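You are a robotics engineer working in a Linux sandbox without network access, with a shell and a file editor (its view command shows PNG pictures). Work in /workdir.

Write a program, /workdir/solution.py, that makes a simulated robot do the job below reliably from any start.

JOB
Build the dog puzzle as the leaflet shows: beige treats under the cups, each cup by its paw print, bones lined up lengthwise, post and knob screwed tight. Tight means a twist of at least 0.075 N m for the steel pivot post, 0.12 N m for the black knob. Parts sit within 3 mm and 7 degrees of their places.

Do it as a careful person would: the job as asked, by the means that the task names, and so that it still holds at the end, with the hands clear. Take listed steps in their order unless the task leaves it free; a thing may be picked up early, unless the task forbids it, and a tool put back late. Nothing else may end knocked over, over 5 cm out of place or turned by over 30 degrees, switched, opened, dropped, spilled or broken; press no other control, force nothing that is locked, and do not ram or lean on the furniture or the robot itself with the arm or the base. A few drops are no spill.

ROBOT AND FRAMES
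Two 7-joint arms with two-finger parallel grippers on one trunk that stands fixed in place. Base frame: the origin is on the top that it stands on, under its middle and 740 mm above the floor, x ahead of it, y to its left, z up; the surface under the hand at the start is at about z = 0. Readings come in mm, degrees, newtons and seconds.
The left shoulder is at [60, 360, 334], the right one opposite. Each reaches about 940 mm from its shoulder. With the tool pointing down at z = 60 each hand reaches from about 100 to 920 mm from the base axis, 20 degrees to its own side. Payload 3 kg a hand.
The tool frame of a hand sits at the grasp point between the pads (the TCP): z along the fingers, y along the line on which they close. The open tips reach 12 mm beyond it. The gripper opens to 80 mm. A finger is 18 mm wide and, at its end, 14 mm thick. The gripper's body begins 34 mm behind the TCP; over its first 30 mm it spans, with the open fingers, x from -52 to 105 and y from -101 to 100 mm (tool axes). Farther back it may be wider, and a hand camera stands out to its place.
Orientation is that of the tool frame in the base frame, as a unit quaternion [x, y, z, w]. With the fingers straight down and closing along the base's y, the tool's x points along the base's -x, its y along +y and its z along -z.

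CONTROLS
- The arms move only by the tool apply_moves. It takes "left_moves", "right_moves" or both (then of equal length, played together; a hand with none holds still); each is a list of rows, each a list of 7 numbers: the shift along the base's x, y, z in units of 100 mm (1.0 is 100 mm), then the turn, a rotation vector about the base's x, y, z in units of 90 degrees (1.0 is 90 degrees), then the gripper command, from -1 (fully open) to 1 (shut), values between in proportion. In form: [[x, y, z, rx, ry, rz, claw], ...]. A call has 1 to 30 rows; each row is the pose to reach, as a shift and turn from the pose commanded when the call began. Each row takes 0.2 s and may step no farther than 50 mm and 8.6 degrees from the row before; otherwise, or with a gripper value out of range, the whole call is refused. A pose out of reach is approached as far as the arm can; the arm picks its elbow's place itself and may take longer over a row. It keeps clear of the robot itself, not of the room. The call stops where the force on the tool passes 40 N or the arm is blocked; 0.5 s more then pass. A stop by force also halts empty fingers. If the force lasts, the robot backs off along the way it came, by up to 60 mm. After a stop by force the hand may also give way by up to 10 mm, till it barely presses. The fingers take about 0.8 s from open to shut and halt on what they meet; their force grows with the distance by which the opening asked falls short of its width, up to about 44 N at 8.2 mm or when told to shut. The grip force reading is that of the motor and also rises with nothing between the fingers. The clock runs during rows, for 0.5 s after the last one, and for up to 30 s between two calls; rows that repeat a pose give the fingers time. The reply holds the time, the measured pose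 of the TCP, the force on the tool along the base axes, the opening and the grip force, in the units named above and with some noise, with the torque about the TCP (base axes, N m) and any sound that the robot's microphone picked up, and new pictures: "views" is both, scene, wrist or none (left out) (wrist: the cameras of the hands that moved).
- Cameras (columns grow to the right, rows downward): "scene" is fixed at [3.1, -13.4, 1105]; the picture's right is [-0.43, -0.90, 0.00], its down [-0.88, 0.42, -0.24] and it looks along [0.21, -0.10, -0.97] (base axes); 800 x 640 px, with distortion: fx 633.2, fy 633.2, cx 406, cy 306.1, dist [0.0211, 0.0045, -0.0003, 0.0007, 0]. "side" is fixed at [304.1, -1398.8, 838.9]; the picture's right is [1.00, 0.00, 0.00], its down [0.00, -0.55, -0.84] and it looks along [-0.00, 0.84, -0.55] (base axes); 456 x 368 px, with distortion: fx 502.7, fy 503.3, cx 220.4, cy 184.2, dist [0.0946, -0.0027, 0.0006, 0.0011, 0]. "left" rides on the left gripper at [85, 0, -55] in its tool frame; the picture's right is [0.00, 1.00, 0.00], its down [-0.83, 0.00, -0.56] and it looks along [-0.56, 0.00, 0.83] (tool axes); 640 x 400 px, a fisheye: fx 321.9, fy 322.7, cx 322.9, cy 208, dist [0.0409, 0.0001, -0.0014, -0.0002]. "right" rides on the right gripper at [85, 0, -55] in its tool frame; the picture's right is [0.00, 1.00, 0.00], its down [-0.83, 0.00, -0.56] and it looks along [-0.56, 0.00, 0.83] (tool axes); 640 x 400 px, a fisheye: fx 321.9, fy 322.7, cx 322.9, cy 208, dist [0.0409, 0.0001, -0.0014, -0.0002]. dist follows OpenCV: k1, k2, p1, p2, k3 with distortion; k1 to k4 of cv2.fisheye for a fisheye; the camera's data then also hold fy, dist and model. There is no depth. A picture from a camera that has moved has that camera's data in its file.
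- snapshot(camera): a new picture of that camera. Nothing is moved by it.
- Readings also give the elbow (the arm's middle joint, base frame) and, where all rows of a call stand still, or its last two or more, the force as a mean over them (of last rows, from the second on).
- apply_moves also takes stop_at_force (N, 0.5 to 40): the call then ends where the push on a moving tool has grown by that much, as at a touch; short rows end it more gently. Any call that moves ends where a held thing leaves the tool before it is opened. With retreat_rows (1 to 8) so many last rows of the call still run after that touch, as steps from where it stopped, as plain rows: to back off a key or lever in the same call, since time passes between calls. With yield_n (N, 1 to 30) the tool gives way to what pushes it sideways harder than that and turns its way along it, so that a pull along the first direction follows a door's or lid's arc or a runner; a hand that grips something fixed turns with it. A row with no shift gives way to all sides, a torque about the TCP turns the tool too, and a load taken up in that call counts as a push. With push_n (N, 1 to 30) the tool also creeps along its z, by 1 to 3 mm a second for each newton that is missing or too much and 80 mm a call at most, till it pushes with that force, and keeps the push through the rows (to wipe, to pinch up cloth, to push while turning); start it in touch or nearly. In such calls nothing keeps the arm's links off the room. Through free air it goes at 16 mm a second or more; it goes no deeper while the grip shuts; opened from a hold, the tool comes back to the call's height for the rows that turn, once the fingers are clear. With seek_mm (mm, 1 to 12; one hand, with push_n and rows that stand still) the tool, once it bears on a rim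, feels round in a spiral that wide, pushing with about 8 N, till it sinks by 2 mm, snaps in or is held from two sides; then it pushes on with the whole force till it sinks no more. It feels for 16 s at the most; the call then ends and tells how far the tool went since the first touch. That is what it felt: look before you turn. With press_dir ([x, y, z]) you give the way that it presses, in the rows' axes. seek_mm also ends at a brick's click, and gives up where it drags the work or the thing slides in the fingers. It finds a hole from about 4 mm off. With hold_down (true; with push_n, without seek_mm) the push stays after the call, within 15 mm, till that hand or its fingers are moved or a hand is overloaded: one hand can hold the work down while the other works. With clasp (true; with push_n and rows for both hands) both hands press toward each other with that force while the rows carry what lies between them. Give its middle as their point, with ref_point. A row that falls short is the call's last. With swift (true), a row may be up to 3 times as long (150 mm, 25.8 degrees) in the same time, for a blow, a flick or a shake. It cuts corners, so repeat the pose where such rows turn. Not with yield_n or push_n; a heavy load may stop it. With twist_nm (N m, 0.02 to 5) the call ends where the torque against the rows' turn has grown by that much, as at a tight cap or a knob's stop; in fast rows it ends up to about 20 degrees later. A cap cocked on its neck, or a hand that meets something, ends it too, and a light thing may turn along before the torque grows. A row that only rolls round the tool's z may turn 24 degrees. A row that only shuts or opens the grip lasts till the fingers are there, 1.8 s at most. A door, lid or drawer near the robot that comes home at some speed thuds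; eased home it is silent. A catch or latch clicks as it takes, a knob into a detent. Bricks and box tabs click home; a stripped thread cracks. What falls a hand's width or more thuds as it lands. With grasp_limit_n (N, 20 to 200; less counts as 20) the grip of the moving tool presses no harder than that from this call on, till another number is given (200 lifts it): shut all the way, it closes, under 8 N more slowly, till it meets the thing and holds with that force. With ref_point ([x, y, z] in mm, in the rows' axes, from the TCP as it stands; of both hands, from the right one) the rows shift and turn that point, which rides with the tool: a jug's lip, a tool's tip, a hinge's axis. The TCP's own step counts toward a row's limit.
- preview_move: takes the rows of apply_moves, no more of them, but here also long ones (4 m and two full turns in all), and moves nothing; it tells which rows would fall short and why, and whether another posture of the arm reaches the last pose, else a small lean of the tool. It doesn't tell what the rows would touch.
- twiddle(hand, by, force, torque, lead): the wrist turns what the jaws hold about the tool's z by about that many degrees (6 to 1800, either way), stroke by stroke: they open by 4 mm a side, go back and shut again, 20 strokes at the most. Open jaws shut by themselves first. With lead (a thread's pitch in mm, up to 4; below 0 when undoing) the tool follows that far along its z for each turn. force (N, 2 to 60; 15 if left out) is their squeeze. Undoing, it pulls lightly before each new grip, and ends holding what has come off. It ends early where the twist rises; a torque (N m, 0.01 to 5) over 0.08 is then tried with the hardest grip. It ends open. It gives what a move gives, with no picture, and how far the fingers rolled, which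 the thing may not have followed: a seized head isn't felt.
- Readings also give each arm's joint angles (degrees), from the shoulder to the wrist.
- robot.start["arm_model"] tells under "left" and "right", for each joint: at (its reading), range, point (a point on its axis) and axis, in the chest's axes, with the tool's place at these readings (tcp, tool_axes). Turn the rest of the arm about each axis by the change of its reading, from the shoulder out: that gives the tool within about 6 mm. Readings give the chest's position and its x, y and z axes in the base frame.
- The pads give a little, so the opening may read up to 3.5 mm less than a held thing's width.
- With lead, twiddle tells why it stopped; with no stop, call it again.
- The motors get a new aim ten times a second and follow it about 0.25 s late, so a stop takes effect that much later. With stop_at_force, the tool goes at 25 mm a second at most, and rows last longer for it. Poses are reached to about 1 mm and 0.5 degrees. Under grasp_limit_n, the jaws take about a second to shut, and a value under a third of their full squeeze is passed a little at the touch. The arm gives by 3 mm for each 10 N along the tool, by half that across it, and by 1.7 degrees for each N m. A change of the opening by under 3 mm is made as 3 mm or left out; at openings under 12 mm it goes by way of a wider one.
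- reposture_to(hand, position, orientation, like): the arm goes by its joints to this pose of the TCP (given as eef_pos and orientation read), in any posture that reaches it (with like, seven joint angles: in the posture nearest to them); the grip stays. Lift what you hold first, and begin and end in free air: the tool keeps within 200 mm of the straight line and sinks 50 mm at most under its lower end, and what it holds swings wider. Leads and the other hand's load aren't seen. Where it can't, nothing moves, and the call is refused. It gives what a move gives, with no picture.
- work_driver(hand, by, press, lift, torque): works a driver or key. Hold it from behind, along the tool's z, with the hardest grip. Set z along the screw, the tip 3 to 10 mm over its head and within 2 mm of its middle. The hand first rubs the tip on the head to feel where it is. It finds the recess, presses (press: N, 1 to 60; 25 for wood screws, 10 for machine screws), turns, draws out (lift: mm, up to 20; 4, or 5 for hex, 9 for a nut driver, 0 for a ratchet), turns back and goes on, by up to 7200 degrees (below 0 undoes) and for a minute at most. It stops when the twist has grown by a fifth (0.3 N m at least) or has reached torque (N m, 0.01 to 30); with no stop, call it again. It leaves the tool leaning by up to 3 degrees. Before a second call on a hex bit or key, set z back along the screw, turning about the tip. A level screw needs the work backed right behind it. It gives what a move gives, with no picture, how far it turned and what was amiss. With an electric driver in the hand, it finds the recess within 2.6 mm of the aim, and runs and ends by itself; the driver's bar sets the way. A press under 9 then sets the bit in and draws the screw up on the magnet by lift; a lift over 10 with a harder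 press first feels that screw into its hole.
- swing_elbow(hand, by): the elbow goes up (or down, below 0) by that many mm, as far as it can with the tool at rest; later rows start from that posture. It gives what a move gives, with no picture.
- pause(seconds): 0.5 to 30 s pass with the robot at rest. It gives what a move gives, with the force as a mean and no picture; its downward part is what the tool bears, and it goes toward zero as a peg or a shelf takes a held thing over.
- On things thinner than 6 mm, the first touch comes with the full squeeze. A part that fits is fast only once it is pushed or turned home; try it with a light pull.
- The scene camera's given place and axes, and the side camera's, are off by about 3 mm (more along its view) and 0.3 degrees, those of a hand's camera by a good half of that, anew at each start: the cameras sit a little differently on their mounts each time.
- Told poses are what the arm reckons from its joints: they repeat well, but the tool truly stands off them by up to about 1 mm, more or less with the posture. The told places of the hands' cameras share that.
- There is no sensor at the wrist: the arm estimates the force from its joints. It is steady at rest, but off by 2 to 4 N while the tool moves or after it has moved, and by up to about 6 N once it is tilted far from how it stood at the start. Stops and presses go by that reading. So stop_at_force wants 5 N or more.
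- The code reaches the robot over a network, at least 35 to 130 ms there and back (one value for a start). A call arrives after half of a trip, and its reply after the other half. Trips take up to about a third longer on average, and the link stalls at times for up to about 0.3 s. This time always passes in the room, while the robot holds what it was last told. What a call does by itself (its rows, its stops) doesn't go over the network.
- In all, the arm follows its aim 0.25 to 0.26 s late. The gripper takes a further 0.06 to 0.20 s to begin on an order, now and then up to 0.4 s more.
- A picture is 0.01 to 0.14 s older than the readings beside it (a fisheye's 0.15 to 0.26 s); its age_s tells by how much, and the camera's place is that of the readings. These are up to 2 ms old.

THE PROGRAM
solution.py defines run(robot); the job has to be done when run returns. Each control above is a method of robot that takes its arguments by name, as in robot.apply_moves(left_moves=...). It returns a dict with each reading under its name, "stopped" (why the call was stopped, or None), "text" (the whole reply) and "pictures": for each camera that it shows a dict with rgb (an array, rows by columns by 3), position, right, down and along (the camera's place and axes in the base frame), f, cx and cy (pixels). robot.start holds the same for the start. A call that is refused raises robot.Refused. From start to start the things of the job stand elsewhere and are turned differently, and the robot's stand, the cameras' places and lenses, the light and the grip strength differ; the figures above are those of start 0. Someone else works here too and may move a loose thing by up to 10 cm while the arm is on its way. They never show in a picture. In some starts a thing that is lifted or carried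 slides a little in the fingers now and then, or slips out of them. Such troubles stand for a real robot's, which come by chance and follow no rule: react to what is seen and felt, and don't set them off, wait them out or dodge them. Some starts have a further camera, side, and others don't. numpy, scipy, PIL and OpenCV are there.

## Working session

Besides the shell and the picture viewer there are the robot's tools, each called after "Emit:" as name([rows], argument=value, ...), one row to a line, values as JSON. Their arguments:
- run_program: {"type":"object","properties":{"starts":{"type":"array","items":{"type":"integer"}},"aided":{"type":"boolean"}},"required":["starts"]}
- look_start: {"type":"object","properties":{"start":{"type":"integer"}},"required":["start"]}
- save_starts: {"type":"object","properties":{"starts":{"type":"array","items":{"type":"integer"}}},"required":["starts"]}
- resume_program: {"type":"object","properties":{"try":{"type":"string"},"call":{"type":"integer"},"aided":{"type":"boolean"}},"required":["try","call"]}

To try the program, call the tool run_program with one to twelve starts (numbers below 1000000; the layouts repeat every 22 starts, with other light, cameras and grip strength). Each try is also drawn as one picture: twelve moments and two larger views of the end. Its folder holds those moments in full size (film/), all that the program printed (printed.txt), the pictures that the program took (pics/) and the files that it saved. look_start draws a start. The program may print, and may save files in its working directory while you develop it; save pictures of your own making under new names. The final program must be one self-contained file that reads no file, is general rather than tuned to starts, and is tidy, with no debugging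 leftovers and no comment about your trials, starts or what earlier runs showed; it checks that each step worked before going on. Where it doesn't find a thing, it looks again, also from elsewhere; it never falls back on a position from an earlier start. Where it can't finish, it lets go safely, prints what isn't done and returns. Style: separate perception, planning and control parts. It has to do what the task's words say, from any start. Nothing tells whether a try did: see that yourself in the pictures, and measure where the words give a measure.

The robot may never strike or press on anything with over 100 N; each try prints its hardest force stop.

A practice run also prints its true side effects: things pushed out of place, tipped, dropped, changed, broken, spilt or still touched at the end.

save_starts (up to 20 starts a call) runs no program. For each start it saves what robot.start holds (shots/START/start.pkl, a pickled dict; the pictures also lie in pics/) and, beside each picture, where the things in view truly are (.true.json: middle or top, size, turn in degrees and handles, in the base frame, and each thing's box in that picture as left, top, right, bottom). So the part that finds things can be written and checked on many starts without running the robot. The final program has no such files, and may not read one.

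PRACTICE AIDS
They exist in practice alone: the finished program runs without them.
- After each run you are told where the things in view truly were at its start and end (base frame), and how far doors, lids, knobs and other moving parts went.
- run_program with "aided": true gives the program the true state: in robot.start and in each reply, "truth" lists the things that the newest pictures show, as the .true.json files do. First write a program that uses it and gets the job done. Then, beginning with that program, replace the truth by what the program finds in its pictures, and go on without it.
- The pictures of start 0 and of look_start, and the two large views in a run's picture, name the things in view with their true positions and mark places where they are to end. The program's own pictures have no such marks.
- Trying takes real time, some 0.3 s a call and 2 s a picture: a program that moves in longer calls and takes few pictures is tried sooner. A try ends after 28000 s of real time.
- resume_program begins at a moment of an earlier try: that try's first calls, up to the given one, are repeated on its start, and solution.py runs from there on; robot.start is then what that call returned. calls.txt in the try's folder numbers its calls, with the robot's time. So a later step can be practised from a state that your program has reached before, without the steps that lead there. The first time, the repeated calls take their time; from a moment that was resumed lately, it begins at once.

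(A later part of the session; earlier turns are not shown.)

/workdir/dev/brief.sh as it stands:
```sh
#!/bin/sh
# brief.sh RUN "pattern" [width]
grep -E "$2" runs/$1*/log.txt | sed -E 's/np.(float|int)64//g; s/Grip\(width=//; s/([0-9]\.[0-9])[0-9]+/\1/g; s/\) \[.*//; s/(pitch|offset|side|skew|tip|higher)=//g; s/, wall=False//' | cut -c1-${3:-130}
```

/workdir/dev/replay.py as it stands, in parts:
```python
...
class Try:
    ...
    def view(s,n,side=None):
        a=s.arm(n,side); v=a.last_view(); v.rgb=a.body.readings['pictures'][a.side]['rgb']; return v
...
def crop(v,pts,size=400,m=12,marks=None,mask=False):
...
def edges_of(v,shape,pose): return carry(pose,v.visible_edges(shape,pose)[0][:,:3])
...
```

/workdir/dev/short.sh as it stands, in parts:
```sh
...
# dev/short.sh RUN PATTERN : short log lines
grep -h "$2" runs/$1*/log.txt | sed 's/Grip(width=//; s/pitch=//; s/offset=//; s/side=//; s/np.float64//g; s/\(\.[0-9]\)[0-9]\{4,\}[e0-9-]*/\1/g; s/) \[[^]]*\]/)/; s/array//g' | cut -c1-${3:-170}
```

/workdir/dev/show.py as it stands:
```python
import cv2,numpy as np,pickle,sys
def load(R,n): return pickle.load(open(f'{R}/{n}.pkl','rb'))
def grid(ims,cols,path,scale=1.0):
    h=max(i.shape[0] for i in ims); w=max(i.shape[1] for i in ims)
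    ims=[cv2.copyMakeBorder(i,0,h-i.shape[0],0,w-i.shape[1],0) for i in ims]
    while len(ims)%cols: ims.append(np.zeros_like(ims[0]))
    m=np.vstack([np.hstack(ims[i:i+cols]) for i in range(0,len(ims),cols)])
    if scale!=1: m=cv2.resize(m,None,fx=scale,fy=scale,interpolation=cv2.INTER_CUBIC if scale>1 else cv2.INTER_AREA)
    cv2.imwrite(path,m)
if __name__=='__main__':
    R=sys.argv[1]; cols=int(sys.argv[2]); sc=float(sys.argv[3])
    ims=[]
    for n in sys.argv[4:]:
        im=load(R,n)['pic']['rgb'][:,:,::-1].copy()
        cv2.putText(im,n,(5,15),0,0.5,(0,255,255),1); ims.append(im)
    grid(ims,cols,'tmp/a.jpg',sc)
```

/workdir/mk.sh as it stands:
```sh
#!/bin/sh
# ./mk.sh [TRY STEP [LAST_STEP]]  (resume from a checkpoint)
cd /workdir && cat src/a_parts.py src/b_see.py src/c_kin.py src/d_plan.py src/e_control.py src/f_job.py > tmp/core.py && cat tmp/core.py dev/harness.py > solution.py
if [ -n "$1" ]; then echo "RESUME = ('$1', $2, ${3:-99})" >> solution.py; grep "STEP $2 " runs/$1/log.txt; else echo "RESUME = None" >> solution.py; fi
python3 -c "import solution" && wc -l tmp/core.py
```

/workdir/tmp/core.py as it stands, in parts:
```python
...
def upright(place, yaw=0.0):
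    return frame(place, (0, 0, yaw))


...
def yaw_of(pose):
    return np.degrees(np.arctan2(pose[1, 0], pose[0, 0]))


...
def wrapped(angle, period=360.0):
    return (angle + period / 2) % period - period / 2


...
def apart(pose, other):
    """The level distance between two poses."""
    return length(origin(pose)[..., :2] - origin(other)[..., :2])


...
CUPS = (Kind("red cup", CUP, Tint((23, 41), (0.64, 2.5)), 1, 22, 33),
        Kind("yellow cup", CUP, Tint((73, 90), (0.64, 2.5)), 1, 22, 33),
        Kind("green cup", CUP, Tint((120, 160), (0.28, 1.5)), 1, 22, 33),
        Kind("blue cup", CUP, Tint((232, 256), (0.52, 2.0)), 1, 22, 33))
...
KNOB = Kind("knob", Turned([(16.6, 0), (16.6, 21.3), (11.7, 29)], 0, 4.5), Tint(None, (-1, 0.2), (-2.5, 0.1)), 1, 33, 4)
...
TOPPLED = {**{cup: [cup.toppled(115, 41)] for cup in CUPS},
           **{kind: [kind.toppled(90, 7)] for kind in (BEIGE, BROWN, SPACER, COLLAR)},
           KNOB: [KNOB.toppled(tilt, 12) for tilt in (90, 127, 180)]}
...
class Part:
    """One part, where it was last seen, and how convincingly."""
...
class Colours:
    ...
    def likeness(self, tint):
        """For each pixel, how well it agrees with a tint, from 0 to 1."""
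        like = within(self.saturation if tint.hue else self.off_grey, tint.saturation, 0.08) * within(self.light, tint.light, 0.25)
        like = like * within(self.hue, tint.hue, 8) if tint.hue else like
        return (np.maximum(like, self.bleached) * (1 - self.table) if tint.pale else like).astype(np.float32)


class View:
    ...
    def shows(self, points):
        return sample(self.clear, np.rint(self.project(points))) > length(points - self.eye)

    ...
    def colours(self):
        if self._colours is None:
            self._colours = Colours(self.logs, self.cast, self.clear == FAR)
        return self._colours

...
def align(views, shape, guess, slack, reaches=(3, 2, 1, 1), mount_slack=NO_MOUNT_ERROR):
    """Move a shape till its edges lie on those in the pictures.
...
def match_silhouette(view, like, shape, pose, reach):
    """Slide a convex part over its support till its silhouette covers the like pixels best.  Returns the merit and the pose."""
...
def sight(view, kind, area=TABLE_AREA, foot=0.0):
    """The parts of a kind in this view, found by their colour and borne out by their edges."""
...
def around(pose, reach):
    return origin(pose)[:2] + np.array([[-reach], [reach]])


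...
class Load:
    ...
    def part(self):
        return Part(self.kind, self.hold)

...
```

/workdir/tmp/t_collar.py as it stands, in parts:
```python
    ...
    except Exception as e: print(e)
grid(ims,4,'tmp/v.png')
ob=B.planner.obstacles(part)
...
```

```bash
cd /workdir; ./mk.sh; for r in 071_start12 071_start8; do dev/brief.sh $r "SCEN|drag|from|now|PRINT|CRASH|SLIP|stopped" | cut -d' ' -f3-; echo; done
```

```text
2245 tmp/core.py
SCEN red cup
now [(51, [369.0, -84.0, 0.0], 0, 0.6)]
from [369.4 -84.4 0.0] to [381.1 -127.6 0.0]
drag [12.6 -43.0 1.9] -5.9 [-0.3 1.0 4.9]
now [(51, [382.0, -126.0, 0.0], 0, 0.5)]
now [(53, [363.0, -87.0, 0.0], 72, 0.5)]
from [362.9 -86.8 0.0] to [371.7 -130.8 0.0]
drag [8.6 -43.7 1.8] -6.9 [0.4 2.1 7.0]
now [(53, [361.0, -127.0, 0.0], 62, 0.5)]
from [361.0 -126.8 0.0] to [371.1 -83.4 0.0]
drag [9.0 43.7 -0.1] -6.8 [-1.5 -1.7 -0.1]
now [(53, [365.0, -140.0, 0.0], 50, 0.4)]
SCEN spacer
now [(14, [444.0, 166.0, 0.0], 0, 0.7)]
from [444.6 166.0 0.0] to [475.6 197.9 0.0]
drag [30.5 32.0 2.3] -4.8 [-1.8 -5.0 4.2]
now [(14, [475.0, 198.0, 0.0], 0, 0.8)]
PRINT cannot stage
SCEN white bone
now [(14, [420.0, -184.0, 0.0], 45, 0.9)]
from [420.1 -183.5 0.0] to [388.1 -215.5 0.0]
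drag [-31.8 -31.7 2.2] -4.9 [3.6 0.3 7.8]
now [(14, [389.0, -216.0, 0.0], 45, 0.8)]
SCEN collar
now [(14, [471.0, -85.0, 0.0], 0, 0.5)]
from [470.9 -85.1 0.0] to [482.3 -128.6 0.0]
drag [11.5 -43.6 1.9] -4.6 [-1.4 0.0 4.5]
now [(14, [483.0, -128.0, 0.0], 0, 0.6)]
now [(24, [196.0, -1.0, 0.0], 104, 0.4)]
from [196.7 -1.4 0.0] to [164.6 31.2 0.0]
drag [-32.0 31.3 2.2] -6.4 [3.2 -3.5 4.3]
now [(24, [165.0, 30.0, 0.0], 106, 0.7)]
from [164.5 29.4 0.0] to [151.7 73.0 0.0]
drag [-12.5 43.4 1.9] -6.3 [1.5 -4.6 6.8]
now [(24, [151.0, 72.0, 0.0], -74, 0.6)]
SCEN knob
now [(29, [469.0, -9.0, 0.0], 0, 0.6)]
from [469.8 -9.2 0.0] to [437.1 -40.4 0.0]
drag [-32.9 -31.3 2.0] -5.8 [1.1 -0.5 6.3]
now [(29, [437.0, -41.0, 0.0], 0, 0.5)]
now [(33, [473.0, -15.0, 0.0], 149, 0.4)]
from [470.9 -16.1 0.0] to [432.3 -39.1 0.0]
drag [-38.7 -23.3 1.8] -5.4 [1.5 -0.5 5.7]
now [(33, [433.0, -40.0, 0.0], 59, 0.4)]
from [433.0 -40.1 0.0] to [472.2 -17.3 0.0]
drag [38.9 22.3 2.0] -5.4 [-1.6 -0.5 5.3]
now [(33, [471.0, -18.0, 0.0], 60, 0.5)]

SCEN red cup
now [(51, [496.0, 5.0, 0.0], 0, 0.5)]
from [495.3 4.5 0.0] to [535.2 27.0 0.0]
drag [39.8 21.8 1.8] -5.9 [-1.4 -0.9 4.2]
now [(51, [533.0, 26.0, 0.0], 0, 0.6)]
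now [(53, [499.0, 7.0, 0.0], -104, 0.7)]
from [500.0 7.3 0.0] to [488.1 -36.4 0.0]
drag [-12.2 -43.3 0.7] -6.8 [-0.8 1.0 2.6]
now [(53, [466.0, 53.0, 0.0], -144, 0.3)]
from [467.2 53.6 0.0] to [510.7 58.3 0.0]
drag [32.0 3.5 2.4] -7.4 [-0.3 0.2 -0.4]
now [(53, [500.0, 62.0, 0.0], -151, 0.5)]
SCEN spacer
now [(14, [471.0, -47.0, 0.0], 0, 0.7)]
from [470.7 -45.7 0.0] to [516.1 -46.5 0.0]
drag [45.0 -1.4 2.2] -4.7 [-1.2 -0.4 2.8]
now [(14, [516.0, -47.0, 0.0], 0, 0.7)]
now [(32, [463.0, -40.0, 0.0], 121, 0.7)]
from [462.5 -40.1 0.0] to [495.3 -71.6 0.0]
drag [32.9 -31.4 2.1] -6.6 [-0.4 1.3 3.5]
now [(32, [495.0, -72.0, 0.0], 120, 0.6)]
from [495.6 -71.7 0.0] to [463.6 -40.3 0.0]
drag [-31.8 31.0 1.8] -6.4 [1.2 -1.8 3.2]
now [(32, [464.0, -41.0, 0.0], -59, 0.7)]
SCEN white bone
now [(14, [472.0, 205.0, 0.0], 134, 0.5)]
from [471.2 204.9 0.0] to [440.4 237.2 0.0]
drag [-31.6 31.4 1.8] -4.5 [0.8 -1.3 4.6]
now [(14, [442.0, 236.0, 0.0], 135, 0.7)]
SCEN collar
now [(14, [394.0, 54.0, 0.0], 0, 0.6)]
from [393.9 54.3 0.0] to [393.6 99.1 0.0]
drag [0.3 44.6 2.2] -4.7 [0.8 -1.5 3.5]
now [(14, [394.0, 99.0, 0.0], 0, 0.7)]
   stopped: stopped in row 2 (left hand): the held thing left the tool; the commanded pose is now the measured one
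SLIP apply_moves left [394.0 98.3 94.3] from [394.1 98.5 49.7] w 0.0
PRINT the part slipped out of the fingers
SCEN knob
now [(29, [394.0, -47.0, 0.0], 0, 0.8)]
from [394.3 -46.3 0.0] to [405.7 -3.4 0.0]
drag [11.7 41.7 1.9] -5.5 [-0.6 -1.0 4.4]
now [(29, [406.0, -4.0, 0.0], 0, 0.6)]
now [(33, [394.0, -16.0, 0.0], -124, 0.4)]
from [395.0 -15.1 0.0] to [409.2 26.9 0.0]
drag [13.9 41.4 1.7] -5.4 [-0.3 -1.1 5.1]
now [(33, [409.0, 26.0, 0.0], -122, 0.6)]
from [409.5 25.7 0.0] to [396.0 -17.1 0.0]
drag [-13.3 -42.2 2.1] -5.6 [0.3 1.6 5.3]
now [(33, [397.0, -18.0, 0.0], -120, 0.6)]
PRINT the knob doesn't stay put
```

```bash
cd /workdir; awk '/SCEN knob/{f=1} f' runs/071_start8/log.txt | grep -E "plan|seen|PRINT|pv:|grip " | tail -42 | sed -E 's/np.(float|int)64//g; s/Grip\(width=//; s/([0-9]\.[0-9][0-9])[0-9]+/\1/g; s/\) \[.*//; s/(pitch|offset|side|skew|tip|higher)=//g; s/, wall=False//' | cut -c1-140; python3 - <<'E'
import pickle,numpy as np
rec=pickle.load(open('runs/071_start8/rec.pkl','rb'))
for n,(nm,kw,r) in enumerate(rec):
    if isinstance(r,dict) and 'passed its limit' in str(r.get('stopped')): print(n,nm,kw.get('stop_at_force'),r['stopped'][:60],r['left_eef_pos'],r['right_eef_pos'])
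E
grep -n "drag" runs/071_start8/log.txt | head -4
```

```text
#285 t682 plan knob [422.0 -223.4 0.0] left 1.20 -60.00 33, 0, 0.0, 0.0, 0.0, 0.0, 0.0
#287 t693 seen [421.7 -224.2 0.0] 0.65 0.87 False
#290 t703 grip 33.90 27.30
#302 t727 plan knob [394.0 -46.9 0.0] left 14.50 -0.00 0, 0, (-7.77e-16), (-5.55e-17), (0), 0.0, (29.0)
#304 t738 seen [394.3 -46.3 0.0] 0.67 0.64 False
#309 t754 plan knob [405.8 -4.4 0.0] left 59.20 165.00 33, 29, 0.0, 0.0, 0.0, -74, 0.0
#311 t768 seen [405.8 -5.2 0.0] 0.67 0.85 False
#314 t782 grip 33.00 26.60
#326 t811 plan knob [394.4 -15.5 0.0] left 20.42 -124.27 0, 0, (-2.82), (7.34e-16), (0), 0.0, (35.2)
#328 t826 seen [395.0 -15.1 0.0] 0.71 0.81 False
#333 t842 plan knob [409.3 25.8 0.0] left 20.42 -122.21 0, 0, (-2.82), (7.34e-16), (0), 0.0, (35.2)
#335 t853 seen [409.5 25.7 0.0] 0.59 0.19 False
#340 t868 plan knob [397.4 -17.6 0.0] left 39.32 -119.73 33, 16, (2.5), 0.0, 0, -71, 0.0
#342 t879 plan knob [395.1 -22.8 0.0] left 46.57 -114.23 33, -31, (0.52), 0.0, 180, 57, 0.0
#345 t893 plan knob [397.4 -17.1 0.0] left 40.61 -121.88 33, 16, (2.5), 0.0, 0, -71, 0.0
#348 t903 plan knob [393.7 -22.5 0.0] right 49.47 50.71 33, 0, (0.52), 0.0, 0, -50, 0.0
#353 t921 plan knob [397.4 -16.4 0.0] right 41.27 -119.93 33, 16, (2.5), 0.0, 0, -71, 0.0
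#355 t935 seen [393.3 -23.8 0.0] 0.40 8.49 False
#355 t935 plan knob [393.3 -23.8 0.0] right 52.90 56.70 33, 0, (2.5), 0.0, 0, -55, 0.0
#357 t950 seen [397.5 -16.5 0.0] 0.62 8.42 False
#357 t950 plan knob [397.5 -16.5 0.0] right 41.53 -121.41 33, 16, (2.5), 0.0, 0, -71, 0.0
#359 t965 plan knob [394.0 -25.4 0.0] left 3.26 -15.00 33, 0, 0.0, 0.0, 0.0, 0.0, 0.0
#363 t982 plan knob [397.8 -17.5 0.0] left 40.57 -120.19 33, 16, (2.5), 0.0, 0, -71, 0.0
#365 t996 plan knob [394.9 -22.8 0.0] left 54.99 -116.88 33, -31, (0.52), 0.0, 180, 57, 0.0
#368 t1011 PRINT the knob doesn't stay put
#371 t1020 plan knob [397.9 -17.2 0.0] left 40.47 -121.61 33, 16, (2.5), 0.0, 0, -71, 0.0
#373 t1034 plan knob [395.1 -23.0 0.0] left 51.02 -118.16 33, -31, (0.52), 0.0, 180, 57, 0.0
#376 t1048 plan knob [397.8 -17.6 0.0] left 39.89 -121.26 33, 16, (2.5), 0.0, 0, -71, 0.0
#379 t1059 seen [397.0 -17.9 0.0] 0.54 0.91 False
#382 t1072 grip 33.30 26.70
#392 t1092 plan knob [394.1 -43.7 0.0] left 1.49 -15.00 33, 0, 0.0, 0.0, 0.0, 0.0, 0.0
#395 t1103 seen [395.0 -42.7 0.0] 0.64 1.30 False
#398 t1116 grip 33.90 26.70
76 apply_moves 18 stopped in row 11 (left hand): the force on the tool passed  [496.5, 55.2, 63.9] [400.2, -329.7, 600.0]
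250 apply_moves 6.0 stopped in row 5 (left hand): the force on the tool passed i [394.5, 54.3, 15.4] [399.8, -330.5, 600.5]
14:#43 t110 drag [39.8 21.8 1.8] -5.90 [-1.4 -0.9 4.2]
29:#69 t166 drag [-12.2 -43.3 0.7] -6.81 [-0.8 1.0 2.6]
36:#76 t184 drag [32.0 3.5 2.4] -7.41 [-0.3 0.2 -0.4]
67:#129 t299 drag [45.0 -1.4 2.2] -4.70 [-1.2 -0.4 2.8]
```

```bash
cd /workdir; cat > tmp/q.py <<'E'
import sys; sys.path.insert(0,'dev')
from replay import *
def again(view, part):
    like=view.colours.likeness(part.kind.tint); shape=part.kind.shape
    merit,pose=match_silhouette(view,like,shape,part.pose,4)
    fit=align([view],shape,pose,(3,3,0,0,0,5),(3,2,1))
    return merit,fit.support,apart(fit.pose,part.pose)
def study(R,kind,true,lo,hi):
    T=Try(R); ims=[]
    for n,c in sorted(T.files):
        if lo<=n<=hi and c in('left','right'):
            v=T.view(n,c)
            if v.shows(true.skin).mean()<0.2: continue
            ss=sorted((p for k in (kind,*TOPPLED[kind]) for p in sight(v,k,around(true.pose,40))),key=lambda p:-p.score)
            m,s,d=again(v,true)
            print(n,'true %.2f*%.2f=%.2f d%.1f'%(m,s,m*s,d),[(getattr(p.kind.shape,'tilt',0),round(float(apart(p.pose,true.pose))),round(wrapped(yaw_of(p.pose)-yaw_of(true.pose))),round(float(p.score),2)) for p in ss[:3]])
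            ims.append(crop(v,true.skin,190,marks=[edges_of(v,true.kind.shape,true.pose)[::3]]))
    return ims
ims=study('071_start8',KNOB,Part(TOPPLED[KNOB][0],upright((397.4,-17.3,0),-120)),340,379)
ims+=study('068_start5',CUPS[0],Part(TOPPLED[CUPS[0]][0],upright((398.1,90,0),-82)),80,112)
grid(ims,8,'tmp/v.png')
E
python3 tmp/q.py; grep -n "now\|plan red" runs/068_start5/log.txt | cut -c1-60 | sed -n 9,16p
```

```text
340 true 0.83*0.83=0.68 d0.1 [(90, 0, 0, 0.67), (127, 2, -176, 0.44), (0, 6, 120, 0.3)]
342 true 0.76*0.83=0.63 d0.6 [(90, 8, 178, 0.42), (127, 6, -174, 0.41), (0, 9, 120, 0.32)]
345 true 0.92*0.70=0.65 d0.4 [(90, 0, -4, 0.61), (127, 1, -1, 0.44), (0, 3, 120, 0.31)]
348 true 0.75*0.79=0.59 d0.7 [(127, 6, -176, 0.41), (90, 8, 179, 0.39), (0, 9, 120, 0.33)]
353 true 0.94*0.66=0.62 d1.0 [(90, 1, 0, 0.61), (127, 2, -11, 0.39), (0, 2, 120, 0.31)]
355 true 0.78*0.83=0.65 d0.5 [(90, 8, 177, 0.4), (0, 9, 120, 0.36), (127, 6, -172, 0.35)]
357 true 0.96*0.63=0.61 d0.9 [(90, 1, -5, 0.64), (127, 2, -6, 0.44), (0, 2, 120, 0.35)]
359 true 0.77*0.86=0.66 d0.7 [(0, 9, 120, 0.38), (90, 8, 179, 0.36)]
363 true 0.86*0.58=0.50 d0.3 [(90, 0, 0, 0.51), (127, 3, 93, 0.41), (0, 2, 120, 0.36)]
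365 true 0.70*0.78=0.55 d0.4 [(127, 6, -176, 0.42), (90, 8, 179, 0.36), (0, 9, 120, 0.27)]
368 true 0.86*0.75=0.65 d0.6 [(90, 1, -2, 0.62), (127, 1, 0, 0.44), (0, 3, 120, 0.34)]
371 true 0.90*0.81=0.73 d0.7 [(90, 1, -2, 0.74), (127, 1, -4, 0.41), (0, 1, 120, 0.29)]
373 true 0.72*0.81=0.59 d0.6 [(127, 6, 172, 0.4), (90, 7, 170, 0.34), (0, 9, 120, 0.34)]
376 true 0.91*0.66=0.60 d0.6 [(90, 1, -1, 0.66), (127, 1, 0, 0.55), (0, 3, 120, 0.34)]
379 true 0.75*0.81=0.61 d0.6 [(90, 1, -1, 0.52), (127, 6, -176, 0.38), (0, 9, 120, 0.34)]
80 true 0.00*0.00=0.00 d6.0 []
85 true 0.39*0.31=0.12 d3.3 [(115, 12, -19, 0.77)]
87 true 0.58*0.44=0.25 d5.1 [(115, 11, -20, 0.67), (0, 15, 82, 0.29)]
89 true 0.42*0.27=0.11 d4.2 [(115, 12, -20, 0.79)]
91 true 0.30*0.37=0.11 d7.2 [(115, 8, -61, 0.55)]
94 true -0.13*0.09=-0.01 d5.4 []
96 true 0.00*0.00=0.00 d6.4 []
101 true 0.92*0.73=0.67 d0.9 [(115, 1, 0, 0.66)]
103 true 0.90*0.78=0.71 d0.0 [(115, 0, 0, 0.7), (0, 6, 82, 0.28)]
107 true 0.85*0.81=0.69 d0.7 [(115, 16, -170, 0.35), (115, 4, 0, 0.32)]
112 true 0.87*0.71=0.62 d1.5 [(115, 9, 43, 0.49), (115, 3, 9, 0.28)]
45:#87 t187 plan red cup [387.2 91.0 0.0] right 23.48 77.67 
53:#103 t217 now [(53, [398.0, 90.0, 0.0], -82, 0.68)]
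54:#103 t217 plan red cup [398.1 90.1 0.0] left 44.05 -81.87
56:#107 t228 plan red cup [401.6 74.9 0.0] right 23.71 107.5
58:#112 t241 plan red cup [390.2 83.7 0.0] left 28.23 -34.96
60:#117 t253 plan red cup [398.2 89.8 0.0] left 37.65 -83.09
68:#133 t287 plan red cup [395.0 115.4 0.0] left 1.49 -45.00
70:#136 t293 plan red cup [395.0 102.8 0.0] left 0.52 -45.00
```

View /workdir/tmp/v.png

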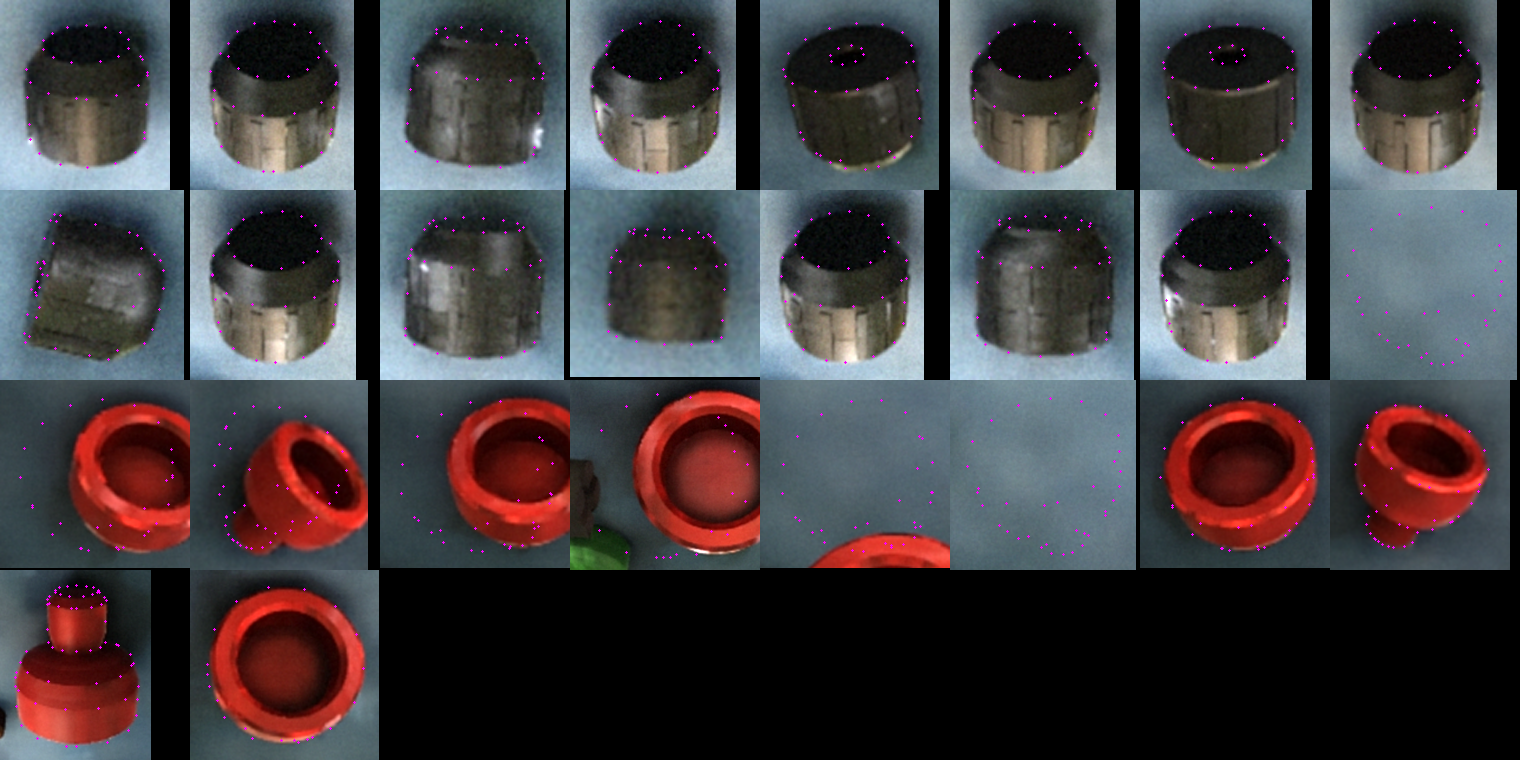

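```bash
cd /workdir; ls; ls src dev tmp | head -120; wc -l src/*.py; cp -r src tmp/src_v16
```

```text
dev
final.sh
mk.sh
pics
runs
shots
solution.py
src
start0
tmp
dev:
acc.py
base.py
bias.py
brief.sh
calls.py
cam.py
cast.py
colours.py
drift.py
dump.py
e1.py
e10.py
e11.py
e12.py
e13.py
e2.py
e3.py
e4.py
e5.py
e6.py
e7.py
e8.py
e9.py
ed.py
endpos.py
endpos2.py
endpos3.py
events.py
harness.py
jolt.py
jolt2.py
lc2.py
lint.py
localcast.py
meas.py
off.py
pics.py
plot.py
refus.py
replay.py
scen_drag.py
scen_end.py
scen_look.py
scen_tight.py
scen_topple.py
scen_topple2.py
scen_wall.py
scen_wall2.py
sheet.py
short.sh
show.py
sum.py
t_board.py
t_close.py
t_drop.py
t_drop2.py
t_moved.py
t_plan.py
t_see.py
t_wall.py
tints.py
v_see.py
why.py

src:
a_parts.py
b_see.py
c_kin.py
d_plan.py
e_control.py
f_job.py

tmp:
a.jpg
a.png
acc.txt
b.jpg
b.png
b1.py
b2.py
b3.py
b4.py
c1.py
c2.py
c3.py
c4.py
cast.pkl
close_loc.pkl
close_looks.pkl
close_old.pkl
colours.pkl
core.py
drop.pkl
e1.py
e2.py
e20.py
e21.py
e22.py
e23.py
e24.py
e3.py
fix0.npy
k1.py
lay.py
lc.pkl
m0.jpg
m1.jpg
m2.jpg
m3.jpg
mont.py
moved.pkl
new3.txt
off.pkl
oth.pkl
p1.txt
p2.txt
places.pkl
pos.pkl
q.py
   319 src/a_parts.py
   494 src/b_see.py
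   182 src/c_kin.py
   508 src/d_plan.py
   206 src/e_control.py
   536 src/f_job.py
  2245 total
```

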